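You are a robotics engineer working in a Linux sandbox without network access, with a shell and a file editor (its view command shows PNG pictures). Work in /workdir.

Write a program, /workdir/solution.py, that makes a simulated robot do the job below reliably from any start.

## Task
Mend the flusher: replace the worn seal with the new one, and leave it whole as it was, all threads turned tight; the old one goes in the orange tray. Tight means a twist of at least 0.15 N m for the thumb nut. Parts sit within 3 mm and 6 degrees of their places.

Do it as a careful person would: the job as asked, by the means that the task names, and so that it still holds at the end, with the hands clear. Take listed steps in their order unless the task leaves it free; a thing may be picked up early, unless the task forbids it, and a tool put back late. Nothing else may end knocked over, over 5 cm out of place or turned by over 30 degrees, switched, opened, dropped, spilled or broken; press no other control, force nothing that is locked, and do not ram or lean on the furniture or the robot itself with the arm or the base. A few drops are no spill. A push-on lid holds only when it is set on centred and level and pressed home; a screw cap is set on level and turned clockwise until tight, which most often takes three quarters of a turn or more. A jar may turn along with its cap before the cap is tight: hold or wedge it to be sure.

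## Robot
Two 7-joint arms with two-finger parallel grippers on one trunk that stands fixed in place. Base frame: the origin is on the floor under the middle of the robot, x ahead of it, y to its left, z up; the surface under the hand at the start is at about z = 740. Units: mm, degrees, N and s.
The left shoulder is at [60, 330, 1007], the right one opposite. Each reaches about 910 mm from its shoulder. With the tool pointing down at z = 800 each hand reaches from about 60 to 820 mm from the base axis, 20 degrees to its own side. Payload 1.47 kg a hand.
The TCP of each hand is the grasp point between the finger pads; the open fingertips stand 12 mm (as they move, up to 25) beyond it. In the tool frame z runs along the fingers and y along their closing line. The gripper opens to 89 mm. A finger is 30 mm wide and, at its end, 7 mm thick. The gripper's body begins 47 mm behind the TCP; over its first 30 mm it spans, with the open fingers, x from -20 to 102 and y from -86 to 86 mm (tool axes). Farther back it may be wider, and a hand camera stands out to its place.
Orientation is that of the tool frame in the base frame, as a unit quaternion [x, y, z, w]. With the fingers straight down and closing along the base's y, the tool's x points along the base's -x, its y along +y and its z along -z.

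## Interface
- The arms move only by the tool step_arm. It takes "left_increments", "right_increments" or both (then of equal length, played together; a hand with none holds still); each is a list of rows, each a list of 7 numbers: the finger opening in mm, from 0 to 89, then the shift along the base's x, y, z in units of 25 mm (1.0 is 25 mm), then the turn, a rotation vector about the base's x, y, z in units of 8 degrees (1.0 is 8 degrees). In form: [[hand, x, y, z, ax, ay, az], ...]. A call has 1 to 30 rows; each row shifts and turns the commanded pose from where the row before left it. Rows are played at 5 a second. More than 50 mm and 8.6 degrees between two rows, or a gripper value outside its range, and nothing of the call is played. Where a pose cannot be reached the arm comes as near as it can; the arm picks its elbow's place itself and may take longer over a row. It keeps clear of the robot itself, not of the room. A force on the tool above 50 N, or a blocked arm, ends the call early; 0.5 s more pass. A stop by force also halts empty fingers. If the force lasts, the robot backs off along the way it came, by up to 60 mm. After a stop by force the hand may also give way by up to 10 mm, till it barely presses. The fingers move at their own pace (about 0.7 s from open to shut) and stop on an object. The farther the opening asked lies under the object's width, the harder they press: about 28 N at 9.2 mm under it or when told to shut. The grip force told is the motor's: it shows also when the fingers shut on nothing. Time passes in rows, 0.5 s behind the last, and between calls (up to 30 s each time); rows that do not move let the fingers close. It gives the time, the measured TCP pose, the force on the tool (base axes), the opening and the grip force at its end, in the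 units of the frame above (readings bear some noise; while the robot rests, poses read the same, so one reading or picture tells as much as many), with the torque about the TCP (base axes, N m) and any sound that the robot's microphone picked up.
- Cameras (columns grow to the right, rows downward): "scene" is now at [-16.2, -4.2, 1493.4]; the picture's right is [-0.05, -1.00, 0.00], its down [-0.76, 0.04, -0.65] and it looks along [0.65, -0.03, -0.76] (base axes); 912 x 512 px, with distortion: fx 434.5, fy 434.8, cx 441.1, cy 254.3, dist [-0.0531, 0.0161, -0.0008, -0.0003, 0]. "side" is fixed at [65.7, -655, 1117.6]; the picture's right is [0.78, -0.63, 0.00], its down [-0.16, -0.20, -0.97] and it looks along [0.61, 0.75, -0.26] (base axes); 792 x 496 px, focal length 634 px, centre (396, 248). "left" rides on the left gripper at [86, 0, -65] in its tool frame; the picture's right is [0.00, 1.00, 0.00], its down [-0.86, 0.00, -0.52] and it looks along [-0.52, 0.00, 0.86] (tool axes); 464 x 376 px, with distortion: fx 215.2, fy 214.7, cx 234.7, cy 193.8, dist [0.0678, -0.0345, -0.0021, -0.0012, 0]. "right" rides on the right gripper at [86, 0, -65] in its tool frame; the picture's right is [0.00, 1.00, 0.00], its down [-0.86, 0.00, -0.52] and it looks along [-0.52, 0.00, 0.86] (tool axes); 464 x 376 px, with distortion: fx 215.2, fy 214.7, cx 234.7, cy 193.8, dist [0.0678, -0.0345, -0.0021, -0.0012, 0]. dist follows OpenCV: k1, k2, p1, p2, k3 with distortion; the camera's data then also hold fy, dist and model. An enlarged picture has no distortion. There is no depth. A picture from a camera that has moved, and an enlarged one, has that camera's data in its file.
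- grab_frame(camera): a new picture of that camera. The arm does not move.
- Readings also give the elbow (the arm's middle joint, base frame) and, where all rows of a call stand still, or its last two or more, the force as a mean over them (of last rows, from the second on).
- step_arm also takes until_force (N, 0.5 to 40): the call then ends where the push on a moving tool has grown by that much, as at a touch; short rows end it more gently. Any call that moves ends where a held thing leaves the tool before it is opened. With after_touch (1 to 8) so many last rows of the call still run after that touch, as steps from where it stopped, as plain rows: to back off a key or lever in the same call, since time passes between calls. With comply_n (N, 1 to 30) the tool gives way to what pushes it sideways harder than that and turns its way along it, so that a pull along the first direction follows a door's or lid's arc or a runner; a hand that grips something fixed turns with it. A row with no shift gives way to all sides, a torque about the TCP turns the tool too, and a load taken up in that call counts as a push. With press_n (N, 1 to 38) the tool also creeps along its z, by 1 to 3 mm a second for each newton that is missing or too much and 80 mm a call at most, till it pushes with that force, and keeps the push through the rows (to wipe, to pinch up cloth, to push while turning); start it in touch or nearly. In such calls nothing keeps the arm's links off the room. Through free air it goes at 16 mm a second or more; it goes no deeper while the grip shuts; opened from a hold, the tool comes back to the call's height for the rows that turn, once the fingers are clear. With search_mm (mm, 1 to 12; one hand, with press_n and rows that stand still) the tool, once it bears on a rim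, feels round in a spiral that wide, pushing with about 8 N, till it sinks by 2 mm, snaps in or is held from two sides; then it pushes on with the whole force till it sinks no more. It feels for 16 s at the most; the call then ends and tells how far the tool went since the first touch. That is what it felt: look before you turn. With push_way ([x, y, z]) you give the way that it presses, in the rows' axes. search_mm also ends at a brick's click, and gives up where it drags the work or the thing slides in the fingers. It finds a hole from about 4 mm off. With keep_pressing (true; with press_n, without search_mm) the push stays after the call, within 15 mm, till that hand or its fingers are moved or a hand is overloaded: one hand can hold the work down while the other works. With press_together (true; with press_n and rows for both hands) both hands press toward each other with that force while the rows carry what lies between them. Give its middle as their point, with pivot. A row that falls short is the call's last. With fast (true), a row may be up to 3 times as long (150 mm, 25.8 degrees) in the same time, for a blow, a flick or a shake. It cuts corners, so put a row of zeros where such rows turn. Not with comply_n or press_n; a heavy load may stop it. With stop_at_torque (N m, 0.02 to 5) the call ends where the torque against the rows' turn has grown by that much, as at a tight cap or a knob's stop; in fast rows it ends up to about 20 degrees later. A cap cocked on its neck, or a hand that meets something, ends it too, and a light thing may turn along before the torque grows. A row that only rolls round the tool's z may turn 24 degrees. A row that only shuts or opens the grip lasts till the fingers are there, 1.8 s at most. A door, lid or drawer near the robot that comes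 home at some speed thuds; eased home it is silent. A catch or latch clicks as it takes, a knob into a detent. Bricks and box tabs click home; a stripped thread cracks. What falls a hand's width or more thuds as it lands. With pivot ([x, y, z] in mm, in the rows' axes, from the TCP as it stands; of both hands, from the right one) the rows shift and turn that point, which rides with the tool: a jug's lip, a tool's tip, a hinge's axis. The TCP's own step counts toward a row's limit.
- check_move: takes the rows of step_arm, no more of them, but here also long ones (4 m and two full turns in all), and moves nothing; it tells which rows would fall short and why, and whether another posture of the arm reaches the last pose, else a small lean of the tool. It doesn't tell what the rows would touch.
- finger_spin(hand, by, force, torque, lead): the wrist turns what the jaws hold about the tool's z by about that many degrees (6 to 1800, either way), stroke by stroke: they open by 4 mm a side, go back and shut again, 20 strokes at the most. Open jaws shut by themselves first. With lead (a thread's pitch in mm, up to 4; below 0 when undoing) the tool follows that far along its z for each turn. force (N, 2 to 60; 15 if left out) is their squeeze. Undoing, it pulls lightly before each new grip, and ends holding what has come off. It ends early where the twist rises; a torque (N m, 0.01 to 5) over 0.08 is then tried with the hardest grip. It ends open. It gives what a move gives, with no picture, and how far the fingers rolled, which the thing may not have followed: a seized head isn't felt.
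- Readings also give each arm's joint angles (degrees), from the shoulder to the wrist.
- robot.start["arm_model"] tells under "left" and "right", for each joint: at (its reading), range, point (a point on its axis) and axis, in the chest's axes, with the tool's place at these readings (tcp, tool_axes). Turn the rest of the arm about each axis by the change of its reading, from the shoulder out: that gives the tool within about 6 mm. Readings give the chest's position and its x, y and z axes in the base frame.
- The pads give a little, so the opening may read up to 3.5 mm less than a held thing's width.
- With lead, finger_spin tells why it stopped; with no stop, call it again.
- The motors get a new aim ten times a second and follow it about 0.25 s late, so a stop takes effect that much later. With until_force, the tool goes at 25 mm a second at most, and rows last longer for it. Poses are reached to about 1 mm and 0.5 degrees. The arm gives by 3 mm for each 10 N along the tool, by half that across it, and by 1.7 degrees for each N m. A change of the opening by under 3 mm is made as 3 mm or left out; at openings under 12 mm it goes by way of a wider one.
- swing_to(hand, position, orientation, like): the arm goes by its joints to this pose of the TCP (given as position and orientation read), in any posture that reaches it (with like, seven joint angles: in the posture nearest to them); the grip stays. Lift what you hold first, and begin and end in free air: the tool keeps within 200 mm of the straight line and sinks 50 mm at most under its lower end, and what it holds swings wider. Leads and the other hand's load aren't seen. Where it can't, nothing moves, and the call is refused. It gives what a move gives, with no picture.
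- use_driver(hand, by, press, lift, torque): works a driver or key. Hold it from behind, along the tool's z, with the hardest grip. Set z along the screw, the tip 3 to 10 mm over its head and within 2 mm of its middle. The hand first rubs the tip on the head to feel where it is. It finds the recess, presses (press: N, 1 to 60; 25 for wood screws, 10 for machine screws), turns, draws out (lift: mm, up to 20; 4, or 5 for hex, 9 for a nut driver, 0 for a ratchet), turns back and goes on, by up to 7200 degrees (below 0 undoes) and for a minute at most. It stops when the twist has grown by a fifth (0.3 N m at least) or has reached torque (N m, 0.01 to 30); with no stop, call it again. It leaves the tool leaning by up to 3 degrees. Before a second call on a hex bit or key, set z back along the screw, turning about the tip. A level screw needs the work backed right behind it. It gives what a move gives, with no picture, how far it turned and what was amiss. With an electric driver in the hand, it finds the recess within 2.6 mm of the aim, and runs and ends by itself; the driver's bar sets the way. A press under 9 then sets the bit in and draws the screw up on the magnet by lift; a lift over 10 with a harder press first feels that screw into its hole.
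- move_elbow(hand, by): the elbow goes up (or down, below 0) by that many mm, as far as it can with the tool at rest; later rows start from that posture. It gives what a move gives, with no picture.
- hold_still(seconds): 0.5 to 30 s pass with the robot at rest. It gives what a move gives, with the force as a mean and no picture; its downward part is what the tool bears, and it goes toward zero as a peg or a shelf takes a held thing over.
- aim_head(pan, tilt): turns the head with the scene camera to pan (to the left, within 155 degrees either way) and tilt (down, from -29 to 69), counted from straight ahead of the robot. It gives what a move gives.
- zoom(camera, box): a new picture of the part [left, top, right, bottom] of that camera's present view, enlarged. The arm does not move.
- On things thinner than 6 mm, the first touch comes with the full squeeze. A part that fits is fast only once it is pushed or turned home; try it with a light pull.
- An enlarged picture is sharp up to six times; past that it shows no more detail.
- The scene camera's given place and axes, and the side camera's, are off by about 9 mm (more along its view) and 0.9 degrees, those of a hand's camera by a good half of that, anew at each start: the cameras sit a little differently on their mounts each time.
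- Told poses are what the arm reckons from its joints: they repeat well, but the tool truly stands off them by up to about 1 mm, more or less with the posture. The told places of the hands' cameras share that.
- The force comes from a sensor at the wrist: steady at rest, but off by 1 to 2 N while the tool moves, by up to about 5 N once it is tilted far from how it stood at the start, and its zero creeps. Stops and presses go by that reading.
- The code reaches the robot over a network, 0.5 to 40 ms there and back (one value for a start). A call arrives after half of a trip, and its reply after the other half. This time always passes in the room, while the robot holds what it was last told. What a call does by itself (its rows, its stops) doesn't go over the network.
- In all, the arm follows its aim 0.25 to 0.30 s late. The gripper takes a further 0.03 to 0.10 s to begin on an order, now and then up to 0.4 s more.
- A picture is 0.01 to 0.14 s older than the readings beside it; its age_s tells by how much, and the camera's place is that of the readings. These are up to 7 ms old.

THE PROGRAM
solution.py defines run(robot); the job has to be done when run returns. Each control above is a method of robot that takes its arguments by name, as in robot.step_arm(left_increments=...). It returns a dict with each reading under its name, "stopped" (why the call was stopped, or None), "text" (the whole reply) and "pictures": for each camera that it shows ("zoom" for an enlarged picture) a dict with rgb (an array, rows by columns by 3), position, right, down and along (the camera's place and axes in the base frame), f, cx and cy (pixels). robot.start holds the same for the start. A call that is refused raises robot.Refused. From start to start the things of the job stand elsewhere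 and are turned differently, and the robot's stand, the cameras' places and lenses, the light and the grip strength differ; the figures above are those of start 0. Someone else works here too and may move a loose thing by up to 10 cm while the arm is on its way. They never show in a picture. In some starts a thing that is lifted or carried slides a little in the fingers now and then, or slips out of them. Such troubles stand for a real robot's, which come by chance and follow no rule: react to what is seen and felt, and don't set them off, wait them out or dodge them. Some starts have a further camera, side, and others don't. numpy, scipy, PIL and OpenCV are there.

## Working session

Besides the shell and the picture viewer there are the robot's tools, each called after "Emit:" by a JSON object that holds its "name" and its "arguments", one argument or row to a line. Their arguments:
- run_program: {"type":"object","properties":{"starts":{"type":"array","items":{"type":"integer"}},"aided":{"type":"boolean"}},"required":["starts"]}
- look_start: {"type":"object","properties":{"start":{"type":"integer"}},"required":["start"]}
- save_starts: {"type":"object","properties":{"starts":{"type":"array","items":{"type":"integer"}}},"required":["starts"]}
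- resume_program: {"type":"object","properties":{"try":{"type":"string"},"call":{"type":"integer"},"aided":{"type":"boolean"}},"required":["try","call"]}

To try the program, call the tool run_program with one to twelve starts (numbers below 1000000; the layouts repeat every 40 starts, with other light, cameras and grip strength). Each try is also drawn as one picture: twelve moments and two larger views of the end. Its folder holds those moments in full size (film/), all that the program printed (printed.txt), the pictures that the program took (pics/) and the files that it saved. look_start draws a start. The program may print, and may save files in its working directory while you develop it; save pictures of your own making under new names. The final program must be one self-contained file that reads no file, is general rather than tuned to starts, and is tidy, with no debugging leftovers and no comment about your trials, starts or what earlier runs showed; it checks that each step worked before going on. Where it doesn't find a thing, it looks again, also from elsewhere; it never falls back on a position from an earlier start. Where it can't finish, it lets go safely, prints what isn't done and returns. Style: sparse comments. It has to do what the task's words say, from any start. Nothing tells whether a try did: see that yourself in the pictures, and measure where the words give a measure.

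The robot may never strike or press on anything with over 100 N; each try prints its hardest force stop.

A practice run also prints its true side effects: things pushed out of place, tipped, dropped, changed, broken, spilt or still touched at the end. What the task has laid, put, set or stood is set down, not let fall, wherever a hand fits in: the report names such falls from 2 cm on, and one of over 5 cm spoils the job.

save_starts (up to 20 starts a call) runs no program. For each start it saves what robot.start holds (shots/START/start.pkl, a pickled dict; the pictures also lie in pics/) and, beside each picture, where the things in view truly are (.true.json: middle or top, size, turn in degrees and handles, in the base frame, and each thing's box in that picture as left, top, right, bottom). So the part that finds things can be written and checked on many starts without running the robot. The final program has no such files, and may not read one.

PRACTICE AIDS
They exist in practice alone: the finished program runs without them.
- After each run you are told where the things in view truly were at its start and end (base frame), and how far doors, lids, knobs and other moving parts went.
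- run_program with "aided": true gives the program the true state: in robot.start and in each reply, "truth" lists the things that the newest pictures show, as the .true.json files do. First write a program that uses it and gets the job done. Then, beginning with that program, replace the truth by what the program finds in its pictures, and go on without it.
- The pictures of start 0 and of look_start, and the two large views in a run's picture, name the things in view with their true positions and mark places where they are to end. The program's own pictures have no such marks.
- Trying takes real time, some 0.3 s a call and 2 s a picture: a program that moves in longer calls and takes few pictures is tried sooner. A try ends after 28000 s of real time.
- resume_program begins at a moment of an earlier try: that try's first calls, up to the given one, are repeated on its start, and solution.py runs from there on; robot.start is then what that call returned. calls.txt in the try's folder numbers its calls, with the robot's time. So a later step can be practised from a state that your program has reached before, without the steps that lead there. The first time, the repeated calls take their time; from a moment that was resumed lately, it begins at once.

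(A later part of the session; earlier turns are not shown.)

```bash
cd /workdir/dev; cat p2_arm.py; cat p3_plan.py
```

```text
from p1_vision import *  #D


# ---------------------------------------------------------------- arms

class Trouble(Exception):
    """A step didn't work; it can be tried again."""


class Lost(Trouble):
    """What the hand held has left it."""


Pose = namedtuple("Pose", "place axes")


def tool(heading, tilt=0.0):
    """Fingers down and leaning by tilt towards the heading, on which side the camera is."""
    return turn(heading * UP) @ np.diag([1.0, -1.0, -1.0]) @ turn([0, tilt, 0])


def heading_of(pose):
    return float(np.degrees(np.arctan2(pose.axes[0, 1], -pose.axes[1, 1])))


def raised(pose, z):
    return Pose(pose.place + z * UP, pose.axes)


def between(a, b, share):
    return Pose(a.place + share * (b.place - a.place), turn(share * rotvec(b.axes @ a.axes.T)) @ a.axes)


def angle(a, b):
    return float(np.linalg.norm(rotvec(b.axes @ a.axes.T)))


def hand_balls(opening):
    """The hand as balls (x, y, z, radius) in the tool frame."""
    tip, half = fingertip(opening), opening / 2
    balls = [(0, 0, -71, 24), (0, 0, -160, 48), (0, 0, -220, 52), (85, 0, -80, 25), (55, 0, -115, 22),
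             (-45, 0, -115, 26)]
    for s in (1, -1):
        for back, r in ((4, 4), (13, 5), (25, 7), (42, 10)):
            balls += [(x, s * (half + r), tip - back, r) for x in (r - 15, 0, 15 - r)]
        balls += [(0, s * (half + 20), tip - 65, 21), (0, s * 35, -71, 24), (0, s * 25, -110, 42)]
    return np.array(balls, float)


def enlarged(robot, camera, view, points):
    """A picture of that part of the view which holds the points."""
    pixels = np.clip(view.project(points), 0, view.size)
    low, high = pixels.min(0), pixels.max(0)
    half = np.clip(((high - low) / view.size).max(), 1 / 6, 1) * view.size / 2
    middle = np.clip((low + high) / 2, half, view.size - half)
    box = [int(round(n)) for n in (*(middle - half), *(middle + half))]
    return robot.zoom(camera=camera, box=box)["pictures"]["zoom"]


class Arm:
    def __init__(self, robot, side):
        self.robot, self.side = robot, side
        model = robot.start["arm_model"][side]
        joints = np.array(model["point"])
        self.shoulder = robot.start["chest position"] + joints[1] @ np.array(robot.start["chest axes"])
        self.upper, self.fore = np.linalg.norm(joints[[3, 5]] - joints[[1, 3]], axis=1)
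        hand = model["tcp"] - joints[5]
        self.drop, self.jut = abs(hand @ model["axis"][6]), np.linalg.norm(np.cross(hand, model["axis"][6]))
        self.swivel = round(model["axis"][0][2])
        self.read(robot.start)
        self.aim, self.opening = self.told, min(self.width, 89.0)
        self.lens = View(robot.start["pictures"][side])
        self.lens_pose = Pose((self.lens.told - self.told.place) @ self.told.axes, self.told.axes.T @ self.lens.told_axes)
        self.mount = np.zeros(6)
        self.calibrated = self.fell_short = False
        self.part = None
        self.hold = None

    def read(self, reply):
        side = self.side
        self.told = Pose(np.array(reply[side + "_position"], float),
                         Rotation.from_quat(reply[side + "_orientation"]).as_matrix())
        self.force = np.array(reply[side + "_ft_force"], float)
        self.torque = np.array(reply[side + "_wrist_torque"], float)
        self.width = reply[side + "_gripper_width"]
        self.elbow = np.array(reply[side + "_elbow"], float)
        self.joints = np.array(reply[side + "_joint angles"], float)
        self.stopped = reply.get("stopped") or ""
        self.text = reply["text"]

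    def heading(self, point):
        return float(np.degrees(np.arctan2(*(point - self.shoulder)[1::-1])))

    def skeleton(self, pose):
        """Elbow and wrist with the elbow up, and how much reach is to spare."""
        along = pose.axes[:, 2]
        flange = pose.place - self.drop * along
        wrist = flange - self.jut * unit(np.cross(along, np.cross(at(flange - self.shoulder, 0), -UP)))
        length = np.linalg.norm(wrist - self.shoulder)
        way = (wrist - self.shoulder) / length
        out = (self.upper ** 2 - self.fore ** 2 + length ** 2) / (2 * length)
        elbow = self.shoulder + out * way + np.sqrt(max(self.upper ** 2 - out ** 2, 0)) * unit(UP - way[2] * way)
        return elbow, wrist, min(self.upper + self.fore - length, apart(wrist, self.shoulder) - 130)

    def balls(self, pose, opening):
        """Hand and forearm. With the two nearly in line, the wrist may stand on any side of the hand."""
        elbow, wrist, _ = self.skeleton(pose)
        hand = hand_balls(opening)
        hand[:, :3] = pose.place + hand[:, :3] @ pose.axes.T
        flange, bend = pose.place - self.drop * pose.axes[:, 2], np.cross(unit(wrist - elbow), pose.axes[:, 2])
        centres = [*np.linspace(elbow, wrist, 9), wrist + 45 * unit(bend), wrist - 45 * unit(bend), flange]
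        radii = [60] * 11 + [np.interp(np.linalg.norm(bend), [0.55, 0.75], [self.jut + 95, 50])]
        return np.vstack([hand, np.column_stack([centres, radii])])

    def play(self, goal, step, **options):
        """A straight move of the aim, in rows of step mm; tells whether it ran to its end."""
        while True:
            shift, spin = goal.place - self.aim.place, rotvec(goal.axes @ self.aim.axes.T)
            count = int(max(1, np.ceil(np.linalg.norm(shift) / step - 1e-6), np.ceil(np.linalg.norm(spin) / 8)))
            row = [float(n) for n in (self.opening, *(shift / count / 25), *(spin / count / 8))]
            self.read(self.robot.step_arm(**{self.side + "_increments": [row] * min(count, 30)}, **options))
            due = between(self.aim, goal, min(30 / count, 1))
            if not self.stopped and (np.linalg.norm(self.told.place - due.place) > 7 or angle(self.told, due) > 4):
                self.stopped, self.fell_short = "fell short", True
            if self.stopped or count <= 30:
                break
            self.aim = self.told
        on_line = self.aim.place + unit(shift) * ((self.told.place - self.aim.place) @ unit(shift))
        if not self.stopped:
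            self.aim = goal
        elif np.linalg.norm(on_line - self.told.place) < 2 and np.linalg.norm(spin) < 1:
            self.aim = Pose(on_line, goal.axes)
        else:
            self.aim = self.told
        self.check_hold()
        return not self.stopped

    def held(self):
        """Where the held part's base and axis are."""
        return self.told.place + self.told.axes @ self.hold.base, self.told.axes @ self.hold.axis

    def check_hold(self):
        if self.part and self.width < self.part.width - 8:
            part, self.part = self.part, None
            part.lose(self.held()[0])
            raise Lost(f"the {part.name} has left the hand")

    def correct_aim(self):
        """In free air a small gap between aim and reading is mostly noise, a large one isn't."""
        large = np.linalg.norm(self.told.place - self.aim.place) > 1.5 or angle(self.told, self.aim) > 1
        self.aim = between(self.aim, self.told, 1.0 if large else 0.25)

    def move(self, goal, step=40.0):
        """A move through free air."""
        if self.skeleton(goal)[2] < 2 < self.skeleton(self.aim)[2]:
            raise Trouble(f"the {self.side} arm doesn't reach")
        if not self.play(goal, step):
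            raise Trouble(f"the {self.side} arm didn't get where it was sent ({self.stopped})")
        self.correct_aim()

    def feel(self, goal, force=4.0, step=5.0):
        """A slow move that ends at a touch; tells whether it got through untouched."""
        return self.play(goal, step, until_force=force)

    def grip(self, opening):
        self.opening = float(np.clip(opening, 0, 89))
        self.play(self.aim, 1.0)

    def let_go(self, opening):
        self.part = None
        self.grip(opening)

    def rest(self, seconds=0.5):
        self.read(self.robot.hold_still(seconds=seconds))

    def spin(self, **options):
        self.read(self.robot.finger_spin(hand=self.side, **options))
        self.aim, self.opening = self.told, min(self.width, 89.0)

    def twisted(self):
        return abs(self.joints[2]) > 95 or abs(self.joints[4]) > 110

    def easy_posture(self, goal):
        """The elbow up and the wrist in the middle of its range."""
        return [self.swivel * self.heading(goal.place), -20.0, 0.0, 100.0, 0.0, 90.0, 0.0]

    def swing(self, goal):
        self.read(self.robot.swing_to(hand=self.side, position=goal.place.tolist(), like=self.easy_posture(goal),
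                                      orientation=Rotation.from_matrix(goal.axes).as_quat().tolist()))
        self.aim, self.fell_short = self.told, False

    def lift_elbow(self):
        if self.skeleton(self.told)[0][2] - self.elbow[2] > 25:
            self.read(self.robot.move_elbow(hand=self.side, by=300))
            self.aim = self.told

    def look(self, points=None):
        """A view from the hand's camera, enlarged to the points if some are given."""
        if points is None:
            picture = self.robot.grab_frame(camera=self.side)["pictures"][self.side]
        else:
            self.lens.told = self.told.place + self.told.axes @ self.lens_pose.place
            self.lens.told_axes = self.told.axes @ self.lens_pose.axes
            self.lens.set_mount(self.mount)
            picture = enlarged(self.robot, self.side, self.lens, points)
        view = View(picture, self.mount)
        # the hand settles after a move, and the camera's place is the newest reading
        axes = view.told_axes @ self.lens_pose.axes.T
        self.told = Pose(view.told - axes @ self.lens_pose.place, axes)
        self.correct_aim()
        view.fingers = (*self.told, self.width)
        if self.part:
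            view.load = (self.part.shape, *self.held())
        return view
from p2_arm import *  #D


# ---------------------------------------------------------------- parts and paths

Hold = namedtuple("Hold", "base axis")
ROD = SEAT.height
# the table, a tray, the boss in the spares tray
FLOORS = (TABLE, TABLE + 4, TABLE + 14)


def skin(shape, base, axis=UP, gap=8.0):
    """Points all over the shape."""
    points = []
    for d in shape.drums:
        rings = [(d.r, z) for z in np.linspace(d.low, d.high, 2 + int((d.high - d.low) / gap))]
        rings += [(r, z) for r in np.arange(d.r - gap, 0, -gap) for z in (d.low, d.high)]
        for r, z in rings:
            a = np.linspace(0, 2 * np.pi, 4 + int(2 * np.pi * r / gap), endpoint=False)
            points.append(np.column_stack([r * np.cos(a), r * np.sin(a), np.full(len(a), z)]))
    return base + np.vstack(points) @ frame_of(axis).T


def around(points, margin):
    return (points[:, None] + margin * np.array([[1, 0, 0], [-1, 0, 0], [0, 1, 0], [0, -1, 0]])).reshape(-1, 3)


def tilt_of(axis):
    """How far the tool has to lean for this axis of its frame to point up."""
    return float(np.degrees(np.arctan2(axis[0], -axis[2])))


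def low_corner(tilt, opening):
    """The fingertips' lowest point in the tool frame."""
    return np.array([-15 * np.clip(tilt / 20, -1, 1), 0, fingertip(opening)])


def pose_for(hold, base, heading):
    """The tool's pose in which what it holds stands upright at base."""
    axes = tool(heading, tilt_of(hold.axis))
    return Pose(base - axes @ hold.base, axes)


class Part:
    """home: its underside's height in the flusher; entries: heights at which it has to thread onto something.
    The pads meet it at level above its underside, bite from their ends and inset from their middles."""

    def __init__(self, name, shape, colour, home, level, bite, tilts=(0, 10, 22), entries=(), inset=0.0):
        self.name, self.shape, self.colour, self.home = name, shape, colour, home
        self.level, self.bite, self.tilts, self.entries, self.inset = level, bite, tilts, (ROD, *entries), inset
        self.gripped = shape.height - level + bite
        # the height at which it is off the rod however far it has slid in the fingers
        self.clear = ROD + 6 + self.gripped
        self.width = 2 * max(d.r for d in shape.drums if d.low <= level <= d.high)
        self.reversible = shape.drums[0].bore == shape.drums[0].mouth
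        self.base, self.axis, self.last_seen = None, UP, None
        self.rests, self.offset = home, np.zeros(3)
        self.checked, self.fast, self.strayed = True, True, False

    def lose(self, near):
        self.base, self.last_seen, self.strayed = None, near, True

    def middle(self, base, axis):
        return base + self.shape.height / 2 * axis

    def floor(self):
        return skin(self.shape, self.base, self.axis)[:, 2].min()

    def resting(self, spot, axis):
        """Its base when it rests on the spot with its axis that way."""
        base = spot - self.shape.height / 2 * axis
        return base + (spot[2] - skin(self.shape, base, axis)[:, 2].min()) * UP

    def tumbles(self):
        """The ways its axis can point once it has fallen over."""
        if self.shape is SEAL:
            return []
        slope = (self.shape.drums[-1].r - self.shape.drums[0].r) / (self.shape.height - 4)
        ways = np.radians(np.arange(0, 180 if self.reversible else 360, 15))
        return [unit([np.cos(a), np.sin(a), slope]) for a in ways] + [-UP] * (not self.reversible)

    def shows(self, view, shape, base, axis):
        """Whether the picture has its colour there."""
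        frame = frame_of(axis)
        points = skin(shape, base, axis, 3.0)
        points = points[~shape.hides((points - base) @ frame, (view.eye - base) @ frame) & ~view.behind_hand(points)]
        points = points[view.inside(view.project(points))]
        return len(points) > 10 and coloured(view.colour_at(points), self.colour, 0.2).mean() > 0.3

    def holds(self, on_floor=False):
        """The ways to hold it upright. Only a seal that isn't on a floor has room for the fingertips below it."""
        holds = []
        for tilt in (38, 46, 0) if on_floor and self.shape is SEAL else self.tilts:
            axis = np.array([np.sin(np.radians(tilt)), 0, -np.cos(np.radians(tilt))])
            corner = low_corner(tilt, self.width)
            base = np.array([self.inset, 0, corner[2] - self.bite]) - self.level * axis
            if self.shape is not SEAL:
                base -= max(2 - (corner - base) @ axis, 0) * axis
            elif on_floor:
                base = corner - 1.2 * axis
            holds.append(Hold(base, axis))
        return holds

    def held_at(self, pose, base, axis):
        """The hold that fingers at this pose get; they draw the part to their middle."""
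        hold = Hold((base - pose.place) @ pose.axes, axis @ pose.axes)
        if self.reversible and hold.axis[2] > 0:
            hold = Hold(hold.base + self.shape.height * hold.axis, -hold.axis)
        return Hold(hold.base * [1, 0, 1], unit(hold.axis * [1, 0, 1]))

    def stance(self, hold):
        """The hold by which to put it down, and how far it is from upright then: the hand leans only so far."""
        quarter = next(q for q in (0, 90, -90, 180) if -42 < tilt_of(turn([0, q, 0]) @ hold.axis) < 67)
        up, middle = turn([0, quarter, 0]) @ hold.axis, self.middle(*hold)
        return Hold(middle + ((skin(self.shape, *hold) - middle) @ up).min() * up, up), abs(quarter)

    def put(self, pose, hold, floor):
        """Notes how it rests once it is let go from that pose."""
        base, axis = pose.place + pose.axes @ hold.base, pose.axes @ hold.axis
        self.axis = axis if lean(axis) > 20 else UP
        self.base = self.resting(at(self.middle(base, axis), floor), self.axis)

    def askew_after(self, grasp):
        return self.stance(self.held_at(grasp, self.base, self.axis))[1]

    def righting_grasps(self, outward):
        """Poses in which to take it once it has fallen over, first those from which it can be stood up."""
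        lying = abs(self.axis[2]) < 0.7
        point = self.base + self.axis * (self.level if lying else min(self.shape.height / 2, 15))
        along = np.degrees(np.arctan2(self.axis[1], self.axis[0])) - outward if lying else 0.0
        poses = []
        for tilt in (55, -35, 60, -39, 0, 20, -20, 38):
            for swing in sorted(((along + 180) % 360 - 180, along % 360 - 180), key=abs):
                if abs(swing) < 125:
                    axes = tool(outward + swing, tilt)
                    tip = at(point, max(point[2] - 10, self.floor() + 2))
                    poses.append(Pose(tip - axes @ low_corner(tilt, self.width), axes))
        return sorted(poses, key=self.askew_after)


class Room:
    """What an arm has to keep clear of, as points."""

    def __init__(self, arm, points, opening, laden):
        self.arm, self.tree = arm, cKDTree(np.vstack(points))
        self.opening = opening or (arm.width if arm.part else arm.opening)
        self.load = skin(arm.part.shape, *arm.hold, gap=10.0) if laden else np.zeros((0, 3))

    def clearance(self, pose, floor=False):
        if self.arm.skeleton(pose)[2] < 7:
            return -100.0
        balls = self.arm.balls(pose, self.opening)
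        centres = np.vstack([balls[:, :3], pose.place + self.load @ pose.axes.T])
        radii = np.append(balls[:, 3], np.full(len(self.load), 2.0))
        gaps = self.tree.query(centres, distance_upper_bound=radii.max() + 40)[0] - radii
        heights = (centres[:, 2] - TABLE - np.minimum(radii, 60))[floor | (radii > 12)]
        return float(min(gaps.min(), heights.min() * (1 if floor else 2), 40))

    def choose(self, holds, base, rises):
        """The hold and pose for a part at base that leave most room on the way up, facing outward if they can."""
        best = (0.0, None, None)
        for swing in (0, 20, -20, 40, -40, 65, -65, 90, -90):
            for hold in holds:
                pose = pose_for(hold, base, self.arm.heading(base) + swing)
                room = min(self.clearance(raised(pose, z)) for z in np.linspace(*rises, 5))
                merit = min(room, 14) - abs(swing) / 40
                if room > 1 and (best[1] is None or merit > best[0]):
                    best = (merit, hold, pose)
            if best[0] >= 14 - abs(swing) / 40:
                break
        return best[1:]

    def path(self, start, end):
        """The shortest of some simple paths that keeps clear, as its corners, or None."""
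        a, b = start.place, end.place
        across = unit(np.cross(b - a, UP))
        routes = [[]]
        for z in max(a[2], b[2]) + np.array([0, 20, 50, 90, 140, 200, 270, 340]):
            routes += [[at(a, z)], [at(b, z)], [at(a, z), at(b, z)]]
            routes += [[at(a + share * (b - a) + side * across, z)]
                       for share in (0.25, 0.5, 0.75) for side in (0, 90, -90, 180, -180)]
            routes += [[at(a, min(z, a[2] + 90)), at((a + b) / 2 + side * across, z), at(b, min(z, b[2] + 90))]
                       for side in (0, 120, -120)]
        ends = self.clearance(start, True), self.clearance(end, True)
        best = (-12.0, None)

        def cost(route):
            legs = np.diff([a, *route, b], axis=0)
            slanting = np.minimum(np.linalg.norm(legs[:, :2], axis=1), np.abs(legs[:, 2]))
            return np.linalg.norm(legs, axis=1).sum() + np.maximum(slanting - 25, 0).sum()

        for route in sorted(routes, key=cost):
            corners = np.array([a, *route, b])
            legs = np.linalg.norm(np.diff(corners, axis=0), axis=1)
            shares = np.cumsum(np.linalg.norm(np.diff(corners[:, :2], axis=0), axis=1) + 1e-3)
            poses = [start] + [Pose(p, between(start, end, s / shares[-1]).axes) for p, s in zip(corners[1:], shares)]
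            worst = np.inf
            for i, leg in enumerate(legs):
                for share in np.linspace(0, 1, 2 + int(max(leg / 14, angle(*poses[i:i + 2]) / 8)))[1:]:
                    gone = legs[:i].sum() + share * leg
                    wanted = min(20, *(c + 0.3 * max(s - 30, 0) for c, s in zip(ends, (gone, legs.sum() - gone))))
                    worst = min(worst, self.clearance(between(*poses[i:i + 2], share), True) - max(wanted, -20) + 2)
                    if worst <= best[0]:
                        break
                if worst <= best[0]:
                    break
            if worst > best[0]:
                best = (worst, [p for p, before in zip(poses[1:], poses)
                                if np.linalg.norm(p.place - before.place) > 0.05 or angle(p, before) > 0.05])
            if worst >= 0:
                break
        return best[1]
```

```bash
cd /workdir/dev; sed -n 1,400p p4_job.py
```

```text
from p3_plan import *  #D
from dbg import log, err, Spy, keep, save_state, restore  #D


# ---------------------------------------------------------------- the job

SURE = 0.38
HOVER = 62.0
TRAY = Shape(Drum(92, 0, 25))
PITCH, THREAD, STROKE, TIGHT = 1.25, 8.0, 150.0, 0.15
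HOPS = [r * np.array([np.cos(a), np.sin(a), 0]) for r, n in ((0, 1), (0.9, 5), (1.8, 8))
        for a in r + np.linspace(0, 2 * np.pi, n, endpoint=False)]


class Job:
    def __init__(self, robot):
        self.robot = robot
        self.arms = [Arm(robot, "left"), Arm(robot, "right")]
        self.worn = Part("worn seal", SEAL, "dark", 50, 3, 5.5, tilts=(34, 44), inset=-6)
        self.new = Part("new seal", SEAL, "red", 50, 3, 5.5, tilts=(34, 44), inset=-6)
        self.tube = Part("lift tube", TUBE, "white", 56, 38, 15)
        self.float = Part("float", FLOAT, "yellow", 72, 18, 10, entries=(110,))
        self.cage = Part("valve cage", CAGE, "blue", 35, 62, 12, entries=(100, 68))
        self.nut = Part("thumb nut", NUT, "white", 118, 7, 4.5, tilts=(0,))
        self.cap = Part("rod cap", CAP, "green", 136, 10, 7)
        self.wanted = [self.new, self.tube, self.float, self.cage, self.nut, self.cap]
        self.stack = [self.worn, *self.wanted[1:]]
        self.parts = [self.worn, *self.wanted]
        self.flusher = self.tray = self.spares = self.arm = self.table = None
        self.leaflet = np.zeros((0, 3))
        self.bad_spots, self.false_finds = [], []

    def other(self, arm):
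        return self.arms[arm is self.arms[0]]

    def built(self, but=None):
        return sum((p.shape.raised(p.rests) for p in self.stack if p is not but), SEAT)

    def loose(self):
        held = [arm.part for arm in self.arms]
        return [p for p in self.parts if p not in self.stack and p not in held]

    def discarded(self):
        return self.worn in self.loose() and self.worn.base is not None and apart(self.worn.base, self.tray) < 38

    def trays_at(self, place, reach):
        return [name for name, middle in (("tray", self.tray), ("spares", self.spares)) if apart(middle, place) < reach]

    def things(self, but=()):
        points = [self.leaflet] + [skin(p.shape, p.base, p.axis) for p in self.loose()
                                   if p not in but and p.base is not None]
        if "flusher" not in but:
            points.append(skin(self.built(), self.flusher))
        for name, place in (("tray", self.tray), ("spares", self.spares)):
            if name not in but:
                points.append(skin(TRAY, at(place, TABLE), gap=12.0))
        return points

    def room(self, arm, but=(), opening=None, others_pose=None):
        balls = self.other(arm).balls(others_pose or self.aside(self.other(arm)), 89)
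        ways = unit(grid(*[[-1, 0, 1]] * 3))
        points = self.things(but) + [(balls[:, None, :3] + balls[:, None, 3:] * ways).reshape(-1, 3)]
        return Room(arm, points, opening, arm.part and arm.part not in but)

    # ------------------------------------------------------------ getting about

    def route(self, arm, goal):
        poses = self.room(arm, others_pose=self.other(arm).told).path(arm.aim, goal)
        if poses is None:
            raise Trouble(f"the {arm.side} arm has no clear path")
        return poses

    def travel(self, arm, goal):
        """Through free air, and by feel wherever it goes down among the things on the table."""
        self.give_way(self.other(arm))
        moves_on = apart(arm.aim.place, goal.place) > 100 or angle(arm.aim, goal) > 15
        if not arm.part and (arm.fell_short or (arm.twisted() and moves_on)):
            self.give_way(arm)
        for pose in self.route(arm, goal):
            if pose.place[2] > min(arm.aim.place[2] - 15, TABLE + 130):
                arm.move(pose, 28.0 if arm.part else 42.0)
            elif not arm.feel(pose, 7):
                self.bad_spots.append(at(pose.place, TABLE)[None])
                arm.feel(raised(arm.aim, 30), 7)
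                raise Trouble("something is in the hand's way")
            arm.lift_elbow()

    def aside(self, arm):
        place = arm.shoulder + [270, np.sign(arm.shoulder[1]) * 120, 125]
        return Pose(place, tool(arm.heading(place)))

    def give_way(self, arm):
        """To the side, where there is also room to untwist an arm with an empty hand."""
        goal = self.aside(arm)
        try:
            for pose in self.route(arm, goal) if np.linalg.norm(arm.aim.place - goal.place) > 20 else []:
                arm.move(pose)
        except Trouble:
            if not arm.fell_short or arm.told.place[2] < goal.place[2] - 40:
                raise
        if not arm.part and (arm.fell_short or np.abs(arm.joints - arm.easy_posture(goal)).max() > 60):
            arm.swing(goal)

    def withdraw(self, arm):
        """Straight up, till the fingers are above what stands close by."""
        points = np.vstack(self.things())
        close = points[np.linalg.norm((points - arm.aim.place)[:, :2], axis=1) < 50]
        rise = close[:, 2].max(initial=TABLE + 15) + 40 - arm.aim.place[2]
        if rise > 0 and not any(arm.feel(goal, 8) for goal in [raised(arm.aim, rise)] * 2):
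            raise Trouble("the hand is caught")

    def vantage(self, arm, point, swing=0.0):
        """A free pose at the point or above it, from which the camera sees what lies below."""
        room = self.room(arm)
        poses = (Pose(point + z * UP, tool(arm.heading(point), tilt) @ turn([0, 0, swing]))
                 for z in (0, 70, 140) for tilt in (0, 10, 20, 32))
        return next((pose for pose in poses if room.clearance(pose) > 8), None)

    # ------------------------------------------------------------ finding things

    def survey(self):
        """Finds the things of the job, the leaflet and the free table with the head's camera."""
        for arm in sorted(self.arms, key=lambda arm: -abs(arm.told.place[1])):
            goal = self.aside(arm)
            if arm.aim.place[2] < goal.place[2] - 10:
                arm.play(Pose(at(arm.aim.place, goal.place[2]), arm.aim.axes), 40.0)
            arm.swing(goal)
        flusher = seal = tray = board = table = None
        for pan, tilt in ((0, 48), (15, 42), (-15, 42), (30, 55), (-30, 55)):
            self.robot.aim_head(pan=pan, tilt=tilt)
            view = View(self.robot.grab_frame(camera="scene")["pictures"]["scene"])
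            if flusher is None:
                flusher = next((at(p, TABLE) for p in patches(view, "blue", TABLE + 80, 4300) if self.untried(p)), None)
            if seal is None:
                seal = next((p - 4 * UP for p in patches(view, "red", TABLE + 18, 1550)), None)
            if tray is None:
                trays = (tray_in(view, p, 30) for p in patches(view, "orange", TABLE + 15, 15000))
                tray = next((place for place, whole in trays if whole), None)
            if flusher is not None:
                board = board or leaflet_in(view, flusher)
                table = table or bare_table(view, flusher)
            if board and seal is not None and tray is not None:
                break
        for name, place in (("flusher", flusher), ("new seal", seal), ("orange tray", tray)):
            if place is None:
                raise Trouble(f"the {name} can't be found")
        self.settle(flusher, seal, tray, table, board)

    def settle(self, flusher, seal, tray, table, board):
        self.flusher, self.new.base, self.spares, self.tray, self.table = flusher, seal, seal, tray, table
        if board:
            face = grid(np.linspace(0, 1, 26), np.linspace(-225, 225, 36))
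            sheets = [np.column_stack([152 * face[:, 0] + x, face[:, 1], z * face[:, 0]]) for x, z in ((-8, 272), (45, 0))]
            self.leaflet = board[0] + np.vstack(sheets) @ turn(board[1] * UP).T
        self.arm = min(self.arms, key=lambda arm: max(apart(arm.shoulder, p) for p in (flusher, seal)))
        log("survey", self.arm.side, err("valve seat", self.flusher), err("new seal", self.new.base), err("orange tray", self.tray), board)  #D

    def untried(self, place):
        return sum(apart(place, p) < 20 for p in self.false_finds) < 2

    def calibrate(self, arm, shape, guess, axis=UP):
        """Works out how the camera sits on the hand from several views of one thing; gives that thing's place."""
        arm.grip(89)
        views, places = [], []
        for swing, height, radius in ((0, 80, 50), (50, 35, 16), (-50, 35, 16), (0, 35, 16), (25, 60, 16)):
            points = skin(shape, guess, axis)
            pose = self.vantage(arm, at(guess, points[:, 2].max() + height), swing)
            if pose is None or len(views) == 4:
                continue
            self.travel(arm, pose)
            for reach in (radius, 130):
                view = arm.look(around(points[(points - guess) @ axis > shape.brim - 35], reach))
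                fits = search(view, shape, guess, reach, 14, axis)
                log("cal", swing, reach, [(f.base - guess, round(f.score, 2)) for f in fits[:1]])  #D
                if fits and fits[0].score > SURE:
                    if apart(fits[0].base, guess) > 25:
                        views, places = [], []
                    views.append(view)
                    places.append(fits[0].base)
                    guess = at(fits[0].base, guess[2])
                    break
        if len(views) >= 3:
            rows = np.vstack([np.hstack([np.eye(3)[:, :2], -view.axes]) for view in views])
            solved = np.linalg.lstsq(rows, (np.array(places) - guess).ravel(), rcond=None)[0]
            fit = refine(views, shape, guess + at(solved, 0), axis, mount=arm.mount + np.append(solved[2:], np.zeros(3)),
                         loose=1.0, reaches=(7, 6, 5, 4, 3, 2, 1.5, 1.5))
            log("mount", fit.mount, round(fit.score, 2), err("valve seat" if shape is not SEAL else "worn seal", fit.base))  #D
            if fit.score > SURE:
                arm.mount, arm.calibrated = fit.mount, True
                return fit.base
        return guess if views else None

    def meet_flusher(self, arm):
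        place = self.calibrate(arm, self.built(), self.flusher)
        if place is not None:
            self.flusher = place
        elif self.arm.calibrated:
            self.seek_flusher()
        else:
            self.false_finds.append(self.flusher)
            self.give_way(arm)
            self.arm = None
            raise Trouble("the flusher isn't where it seemed to be")

    def overviews(self, near):
        """Spots on the table, the nearest first, each with a view from above it."""
        places, edge = self.table
        spots = [spot for spot in grid([300.0, 500.0, 700.0], span(600, 200), [TABLE])
                 if np.linalg.norm(places[edge > 0] - spot, axis=1).min() < 100]
        for spot in [at(near, TABLE), *sorted(spots, key=lambda spot: apart(spot, near))]:
            arm = min(self.arms, key=lambda a: max(apart(a.shoulder, spot), 720) + (a is not self.arm))
            if not arm.part:
                arm.opening = 89.0
            pose = self.vantage(arm, spot + (ROD + (110 if arm.part else 50)) * UP)
            if pose is not None:
                self.travel(arm, pose)
                yield spot, arm.look(around(spot[None], 170))

    def flusher_in(self, view, near, radius):
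        """The flusher's place; its last part may be anywhere on the rod."""
        shapes = [self.built()]
        for part in self.stack[-1:]:
            shapes.insert(0, self.built(part).amid(Shape(Drum(part.shape.radius, part.home, ROD + 20))))
        for part in [p for p in self.stack if p.shape.radius > 20][-1:]:
            shapes.append(part.shape.raised(part.rests).amid(self.built(part)))
        for shape in shapes:
            fits = search(view, shape, near, radius)
            log("  flusher", radius, [round(f.score, 2) for f in fits], fits and err("valve seat", fits[0].base))  #D
            if fits and fits[0].score > SURE + 0.06:
                return fits[0].base
        return None

    def sight_flusher(self, arm):
        """Measures the flusher's place from where the hand is; gives the view, or None if it had to be sought."""
        built = self.built()
        frame = Shape(Drum(34, built.brim - 12, built.brim), Drum(8, built.brim, built.height))
        for radius in (4, 25):
            view = arm.look(around(skin(frame, self.flusher), radius))
            place = self.flusher_in(view, self.flusher, radius)
            if place is not None:
                self.flusher = place
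                return view
        self.seek_flusher()
        return None

    def seek_flusher(self):
        for spot, view in self.overviews(self.flusher):
            place = self.flusher_in(view, spot, 150)
            if place is not None:
                self.flusher = place
                return
        raise Trouble("the flusher can't be found")

    def sight_rod(self, arm):
        """The parts have play on the rod, so the aim is taken from its tip."""
        tip = Shape(Drum(4, ROD - 12, ROD, 1.2))
        view = arm.look(around(skin(tip, self.flusher), 4))
        fit = search(view, tip.amid(self.built()), self.flusher, 2.0)[0]
        log("  rod", round(fit.score, 2), fit.base - self.flusher, err("valve seat", fit.base))  #D
        keep("rod", view, base=fit.base)  #D
        if fit.score > SURE and apart(fit.base, self.flusher) < 2.5:
            self.flusher = fit.base

    def on_rod(self, view, part):
        """Where the part shows on the rod, if it does."""
        keep("level", view, name=part.name, flusher=self.flusher, stack=[(p.name, p.rests) for p in self.stack])  #D
        shifts = grid(span(2, 0.7), span(2, 0.7), [0.0])
        starts = []
        for level in part.home + np.append(0, np.arange(1.6, ROD + 3 - part.home, 0.8)):
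            shape = part.shape.amid(self.built(part).raised(-level))
            scores = sweep(view, shape, self.flusher + level * UP, UP, shifts, 0.7)
            starts.append((scores.max(), shape, self.flusher + level * UP + shifts[scores.argmax()]))
        home = refine([view], *starts[0][1:], give=(1, 1, 0.1))
        away = max((refine([view], *start[1:], give=(1, 1, 2)) for start in sorted(starts, key=lambda s: s[0])[-4:]),
                   key=lambda fit: fit.score)
        fit = home if home.score > away.score - 0.1 else away
        log("  level", part.name, round(home.score, 2), round(away.score, 2), away.base - self.flusher - part.home * UP, "home" if fit is home else "AWAY")  #D
        shape = part.shape.amid(self.built(part).raised(TABLE - fit.base[2]))
        return fit.base if fit.score > SURE and part.shows(view, shape, fit.base, UP) else None

    def spot_part(self, view, part, near, radius, axes, floors):
        """Looks for the part at rest within radius of near; tells whether it is there, and notes how it lies."""
        others = [self.flusher] + [p.middle(p.base, p.axis) for p in self.loose() if p is not part and p.base is not None]
        best = 0.0
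        for axis in axes:
            lying = abs(axis[2]) < 0.7
            for floor in floors[:1] if lying and radius > 50 else floors:
                start = part.resting(at(near, floor), axis)
                for fit in search(view, part.shape, start, radius, axis=axis, tip=5.0 * lying, keep=2):
                    middle = part.middle(fit.base, fit.axis)
                    merit = fit.score * len(view.edges_of(part.shape, fit.base, fit.axis, 1.2)[0]) ** 0.3
                    if floor < FLOORS[-1] + 2 and bool(self.trays_at(middle, 70)) != (floor > TABLE + 2):
                        merit *= 0.8
                    if (merit > best and fit.score > SURE + 0.07 * (radius > 50)
                            and all(apart(middle, p) > 14 for p in others) and (radius < 50 or self.untried(middle))
                            and part.shows(view, part.shape, fit.base, fit.axis)):
                        best, part.base, part.axis = merit, fit.base, fit.axis
                        score = fit.score  #D
        log("  spot", part.name, radius, len(axes), best and (round(score, 2), round(part.floor() - TABLE, 1), part.axis, err(part.name, part.middle(part.base, part.axis) - part.shape.height / 2 * UP, part)))  #D
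        return best > 0

    def sight_part(self, arm, part):
        """Measures a loose part's place from where the hand is."""
        middle = part.middle(part.base, part.axis)
        axes = [part.axis, -part.axis] if part.strayed and not part.reversible else [part.axis]
        floors = sorted({round(part.floor()), *FLOORS})
        for radius in (8, 30):
            view = arm.look(around(skin(part.shape, part.base, part.axis), radius))
            keep("part", view, name=part.name, base=part.base, axis=part.axis)  #D
            if self.spot_part(view, part, middle, radius, axes, floors):
                part.strayed = part.strayed and lean(part.axis) > 20
                if part is self.new and part.floor() > TABLE + 10:
                    self.spares = part.base
                return
        self.false_finds.append(middle)
        part.lose(middle)
        raise Lost(f"the {part.name} isn't where it was")

    def sight_hold(self, arm):
        """Measures how the part sits in the fingers; tells whether it has slid."""
        part = arm.part
        view = arm.look(around(skin(part.shape, *arm.held()), 9))
        view.load = None
        (place, axes), (base, axis) = arm.told, arm.held()
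        shape = SEAL.squeezed(axes, (arm.width + 0.7) / part.width) if part.shape is SEAL else part.shape
        keep("hold", view, base=base, axis=axis, name=part.name)  #D
        still = refine([view], shape, base, axis, (1, 1, 0.1), 0.1, reaches=(5, 4, 3, 2, 1.5, 1.5))
        shifts = grid(span(13, 0.7), [0.0], span(13, 0.7)) @ axes.T + axes[:, 1] * ((still.base - base) @ axes[:, 1])
        starts = []
        for tilt in span(30, 5):
            way = turn(tilt * axes[:, 1]) @ axis
            middle = base + part.level * (axis - way)
            scores = sweep(view, shape, middle, way, shifts, 0.7)
            starts.append((scores.max(), middle + shifts[scores.argmax()], way))
        slid = max((refine([view], shape, b, way, (3, 3, 3), 3.0) for _, b, way in sorted(starts, key=lambda s: s[0])[-4:]),
                   key=lambda fit: fit.score)
        fit = slid if slid.score > still.score + (0.22 if part.shape is SEAL else 0.12) else still
        log("  hold", part.name, round(still.score, 2), (still.base - base) @ axes, "|", round(slid.score, 2), (slid.base - base) @ axes, np.degrees((slid.axis - axis) @ axes), "SLID" if fit is slid else "", "true", err(part.name, fit.base, part))  #D
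        part.checked = fit.score > SURE - 0.1
        if part.checked:
            arm.hold = Hold((fit.base - place) @ axes, fit.axis @ axes)
        return fit is slid

    def seek(self, part):
        """Looks for a part that has slipped or been moved: on the rod, close by, then all over the table."""
        near = part.last_seen
        if apart(near, self.flusher) < 45 and near[2] > TABLE + 30:
            part.rests, part.checked, part.fast = max(ROD + 12 - part.shape.height, part.home), False, False
            self.stack.append(part)
            return
        for spot, view in self.overviews(near):
            keep("over", view, name=part.name, spot=spot)  #D
            ledges = [TABLE + 18] + [TABLE + self.nut.home] * (self.cage in self.stack)
            floors = [*FLOORS, *ledges * (apart(spot, self.flusher) < 150)]
            if any(self.spot_part(view, part, spot, 150, axes, floors) for axes in ([UP], part.tumbles())):
                return
        self.false_finds = []
        raise Trouble(f"the {part.name} can't be found")

    # ------------------------------------------------------------ at the flusher

    def over_flusher(self, arm, holds, part, rises, hover, back=0.0):
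        """Brings the hand over the flusher and sights it; gives the view and the pose for the part at height 0."""
        for _ in range(5):
            before = self.flusher
            pose = self.room(arm, ["flusher"], part.width + 16).choose(holds, before, rises)[1]
            if pose is None:
                raise Trouble("the flusher is out of reach")
            if not arm.part:
                arm.opening = part.width + 16
            self.travel(arm, Pose(pose.place + hover * UP - back * unit(at(pose.axes[:, 0], 0)), pose.axes))
            view = self.sight_flusher(arm)
            if view and apart(before, self.flusher) < 4:
                if self.cap not in self.stack:
                    self.sight_rod(arm)
                return view, Pose(pose.place + self.flusher - before, pose.axes)
        raise Trouble("the flusher doesn't hold still")

    def over_part(self, arm, part):
        """Opens the hand over the uppermost part on the rod and measures where that sits."""
        hover = self.built().height + 18 - part.level + part.bite
        view, pose = self.over_flusher(arm, part.holds(), part, (min(part.rests, ROD - 20), part.clear), hover)
        place = self.on_rod(view, part)
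        if place is None:
            self.stack.remove(part)
            part.lose(self.flusher)
            raise Lost(f"the {part.name} isn't on the rod")
        level = place[2] - TABLE
        part.rests = part.home if level < part.home + 1.5 else level
        part.offset, part.checked = at(place - self.flusher, 0), True
        return pose

    def reach_down(self, arm, pose, part):
        arm.move(Pose(at(pose.place, arm.aim.place[2]), pose.axes), 20.0)
        if not arm.feel(pose, 6):
            raise Trouble(f"the fingers met something on the way to the {part.name}")

    def close_on(self, arm, part, base, axis=UP):
        arm.grip(part.width - 12)
        arm.part, arm.hold, part.checked = part, part.held_at(arm.told, base, axis), True
```

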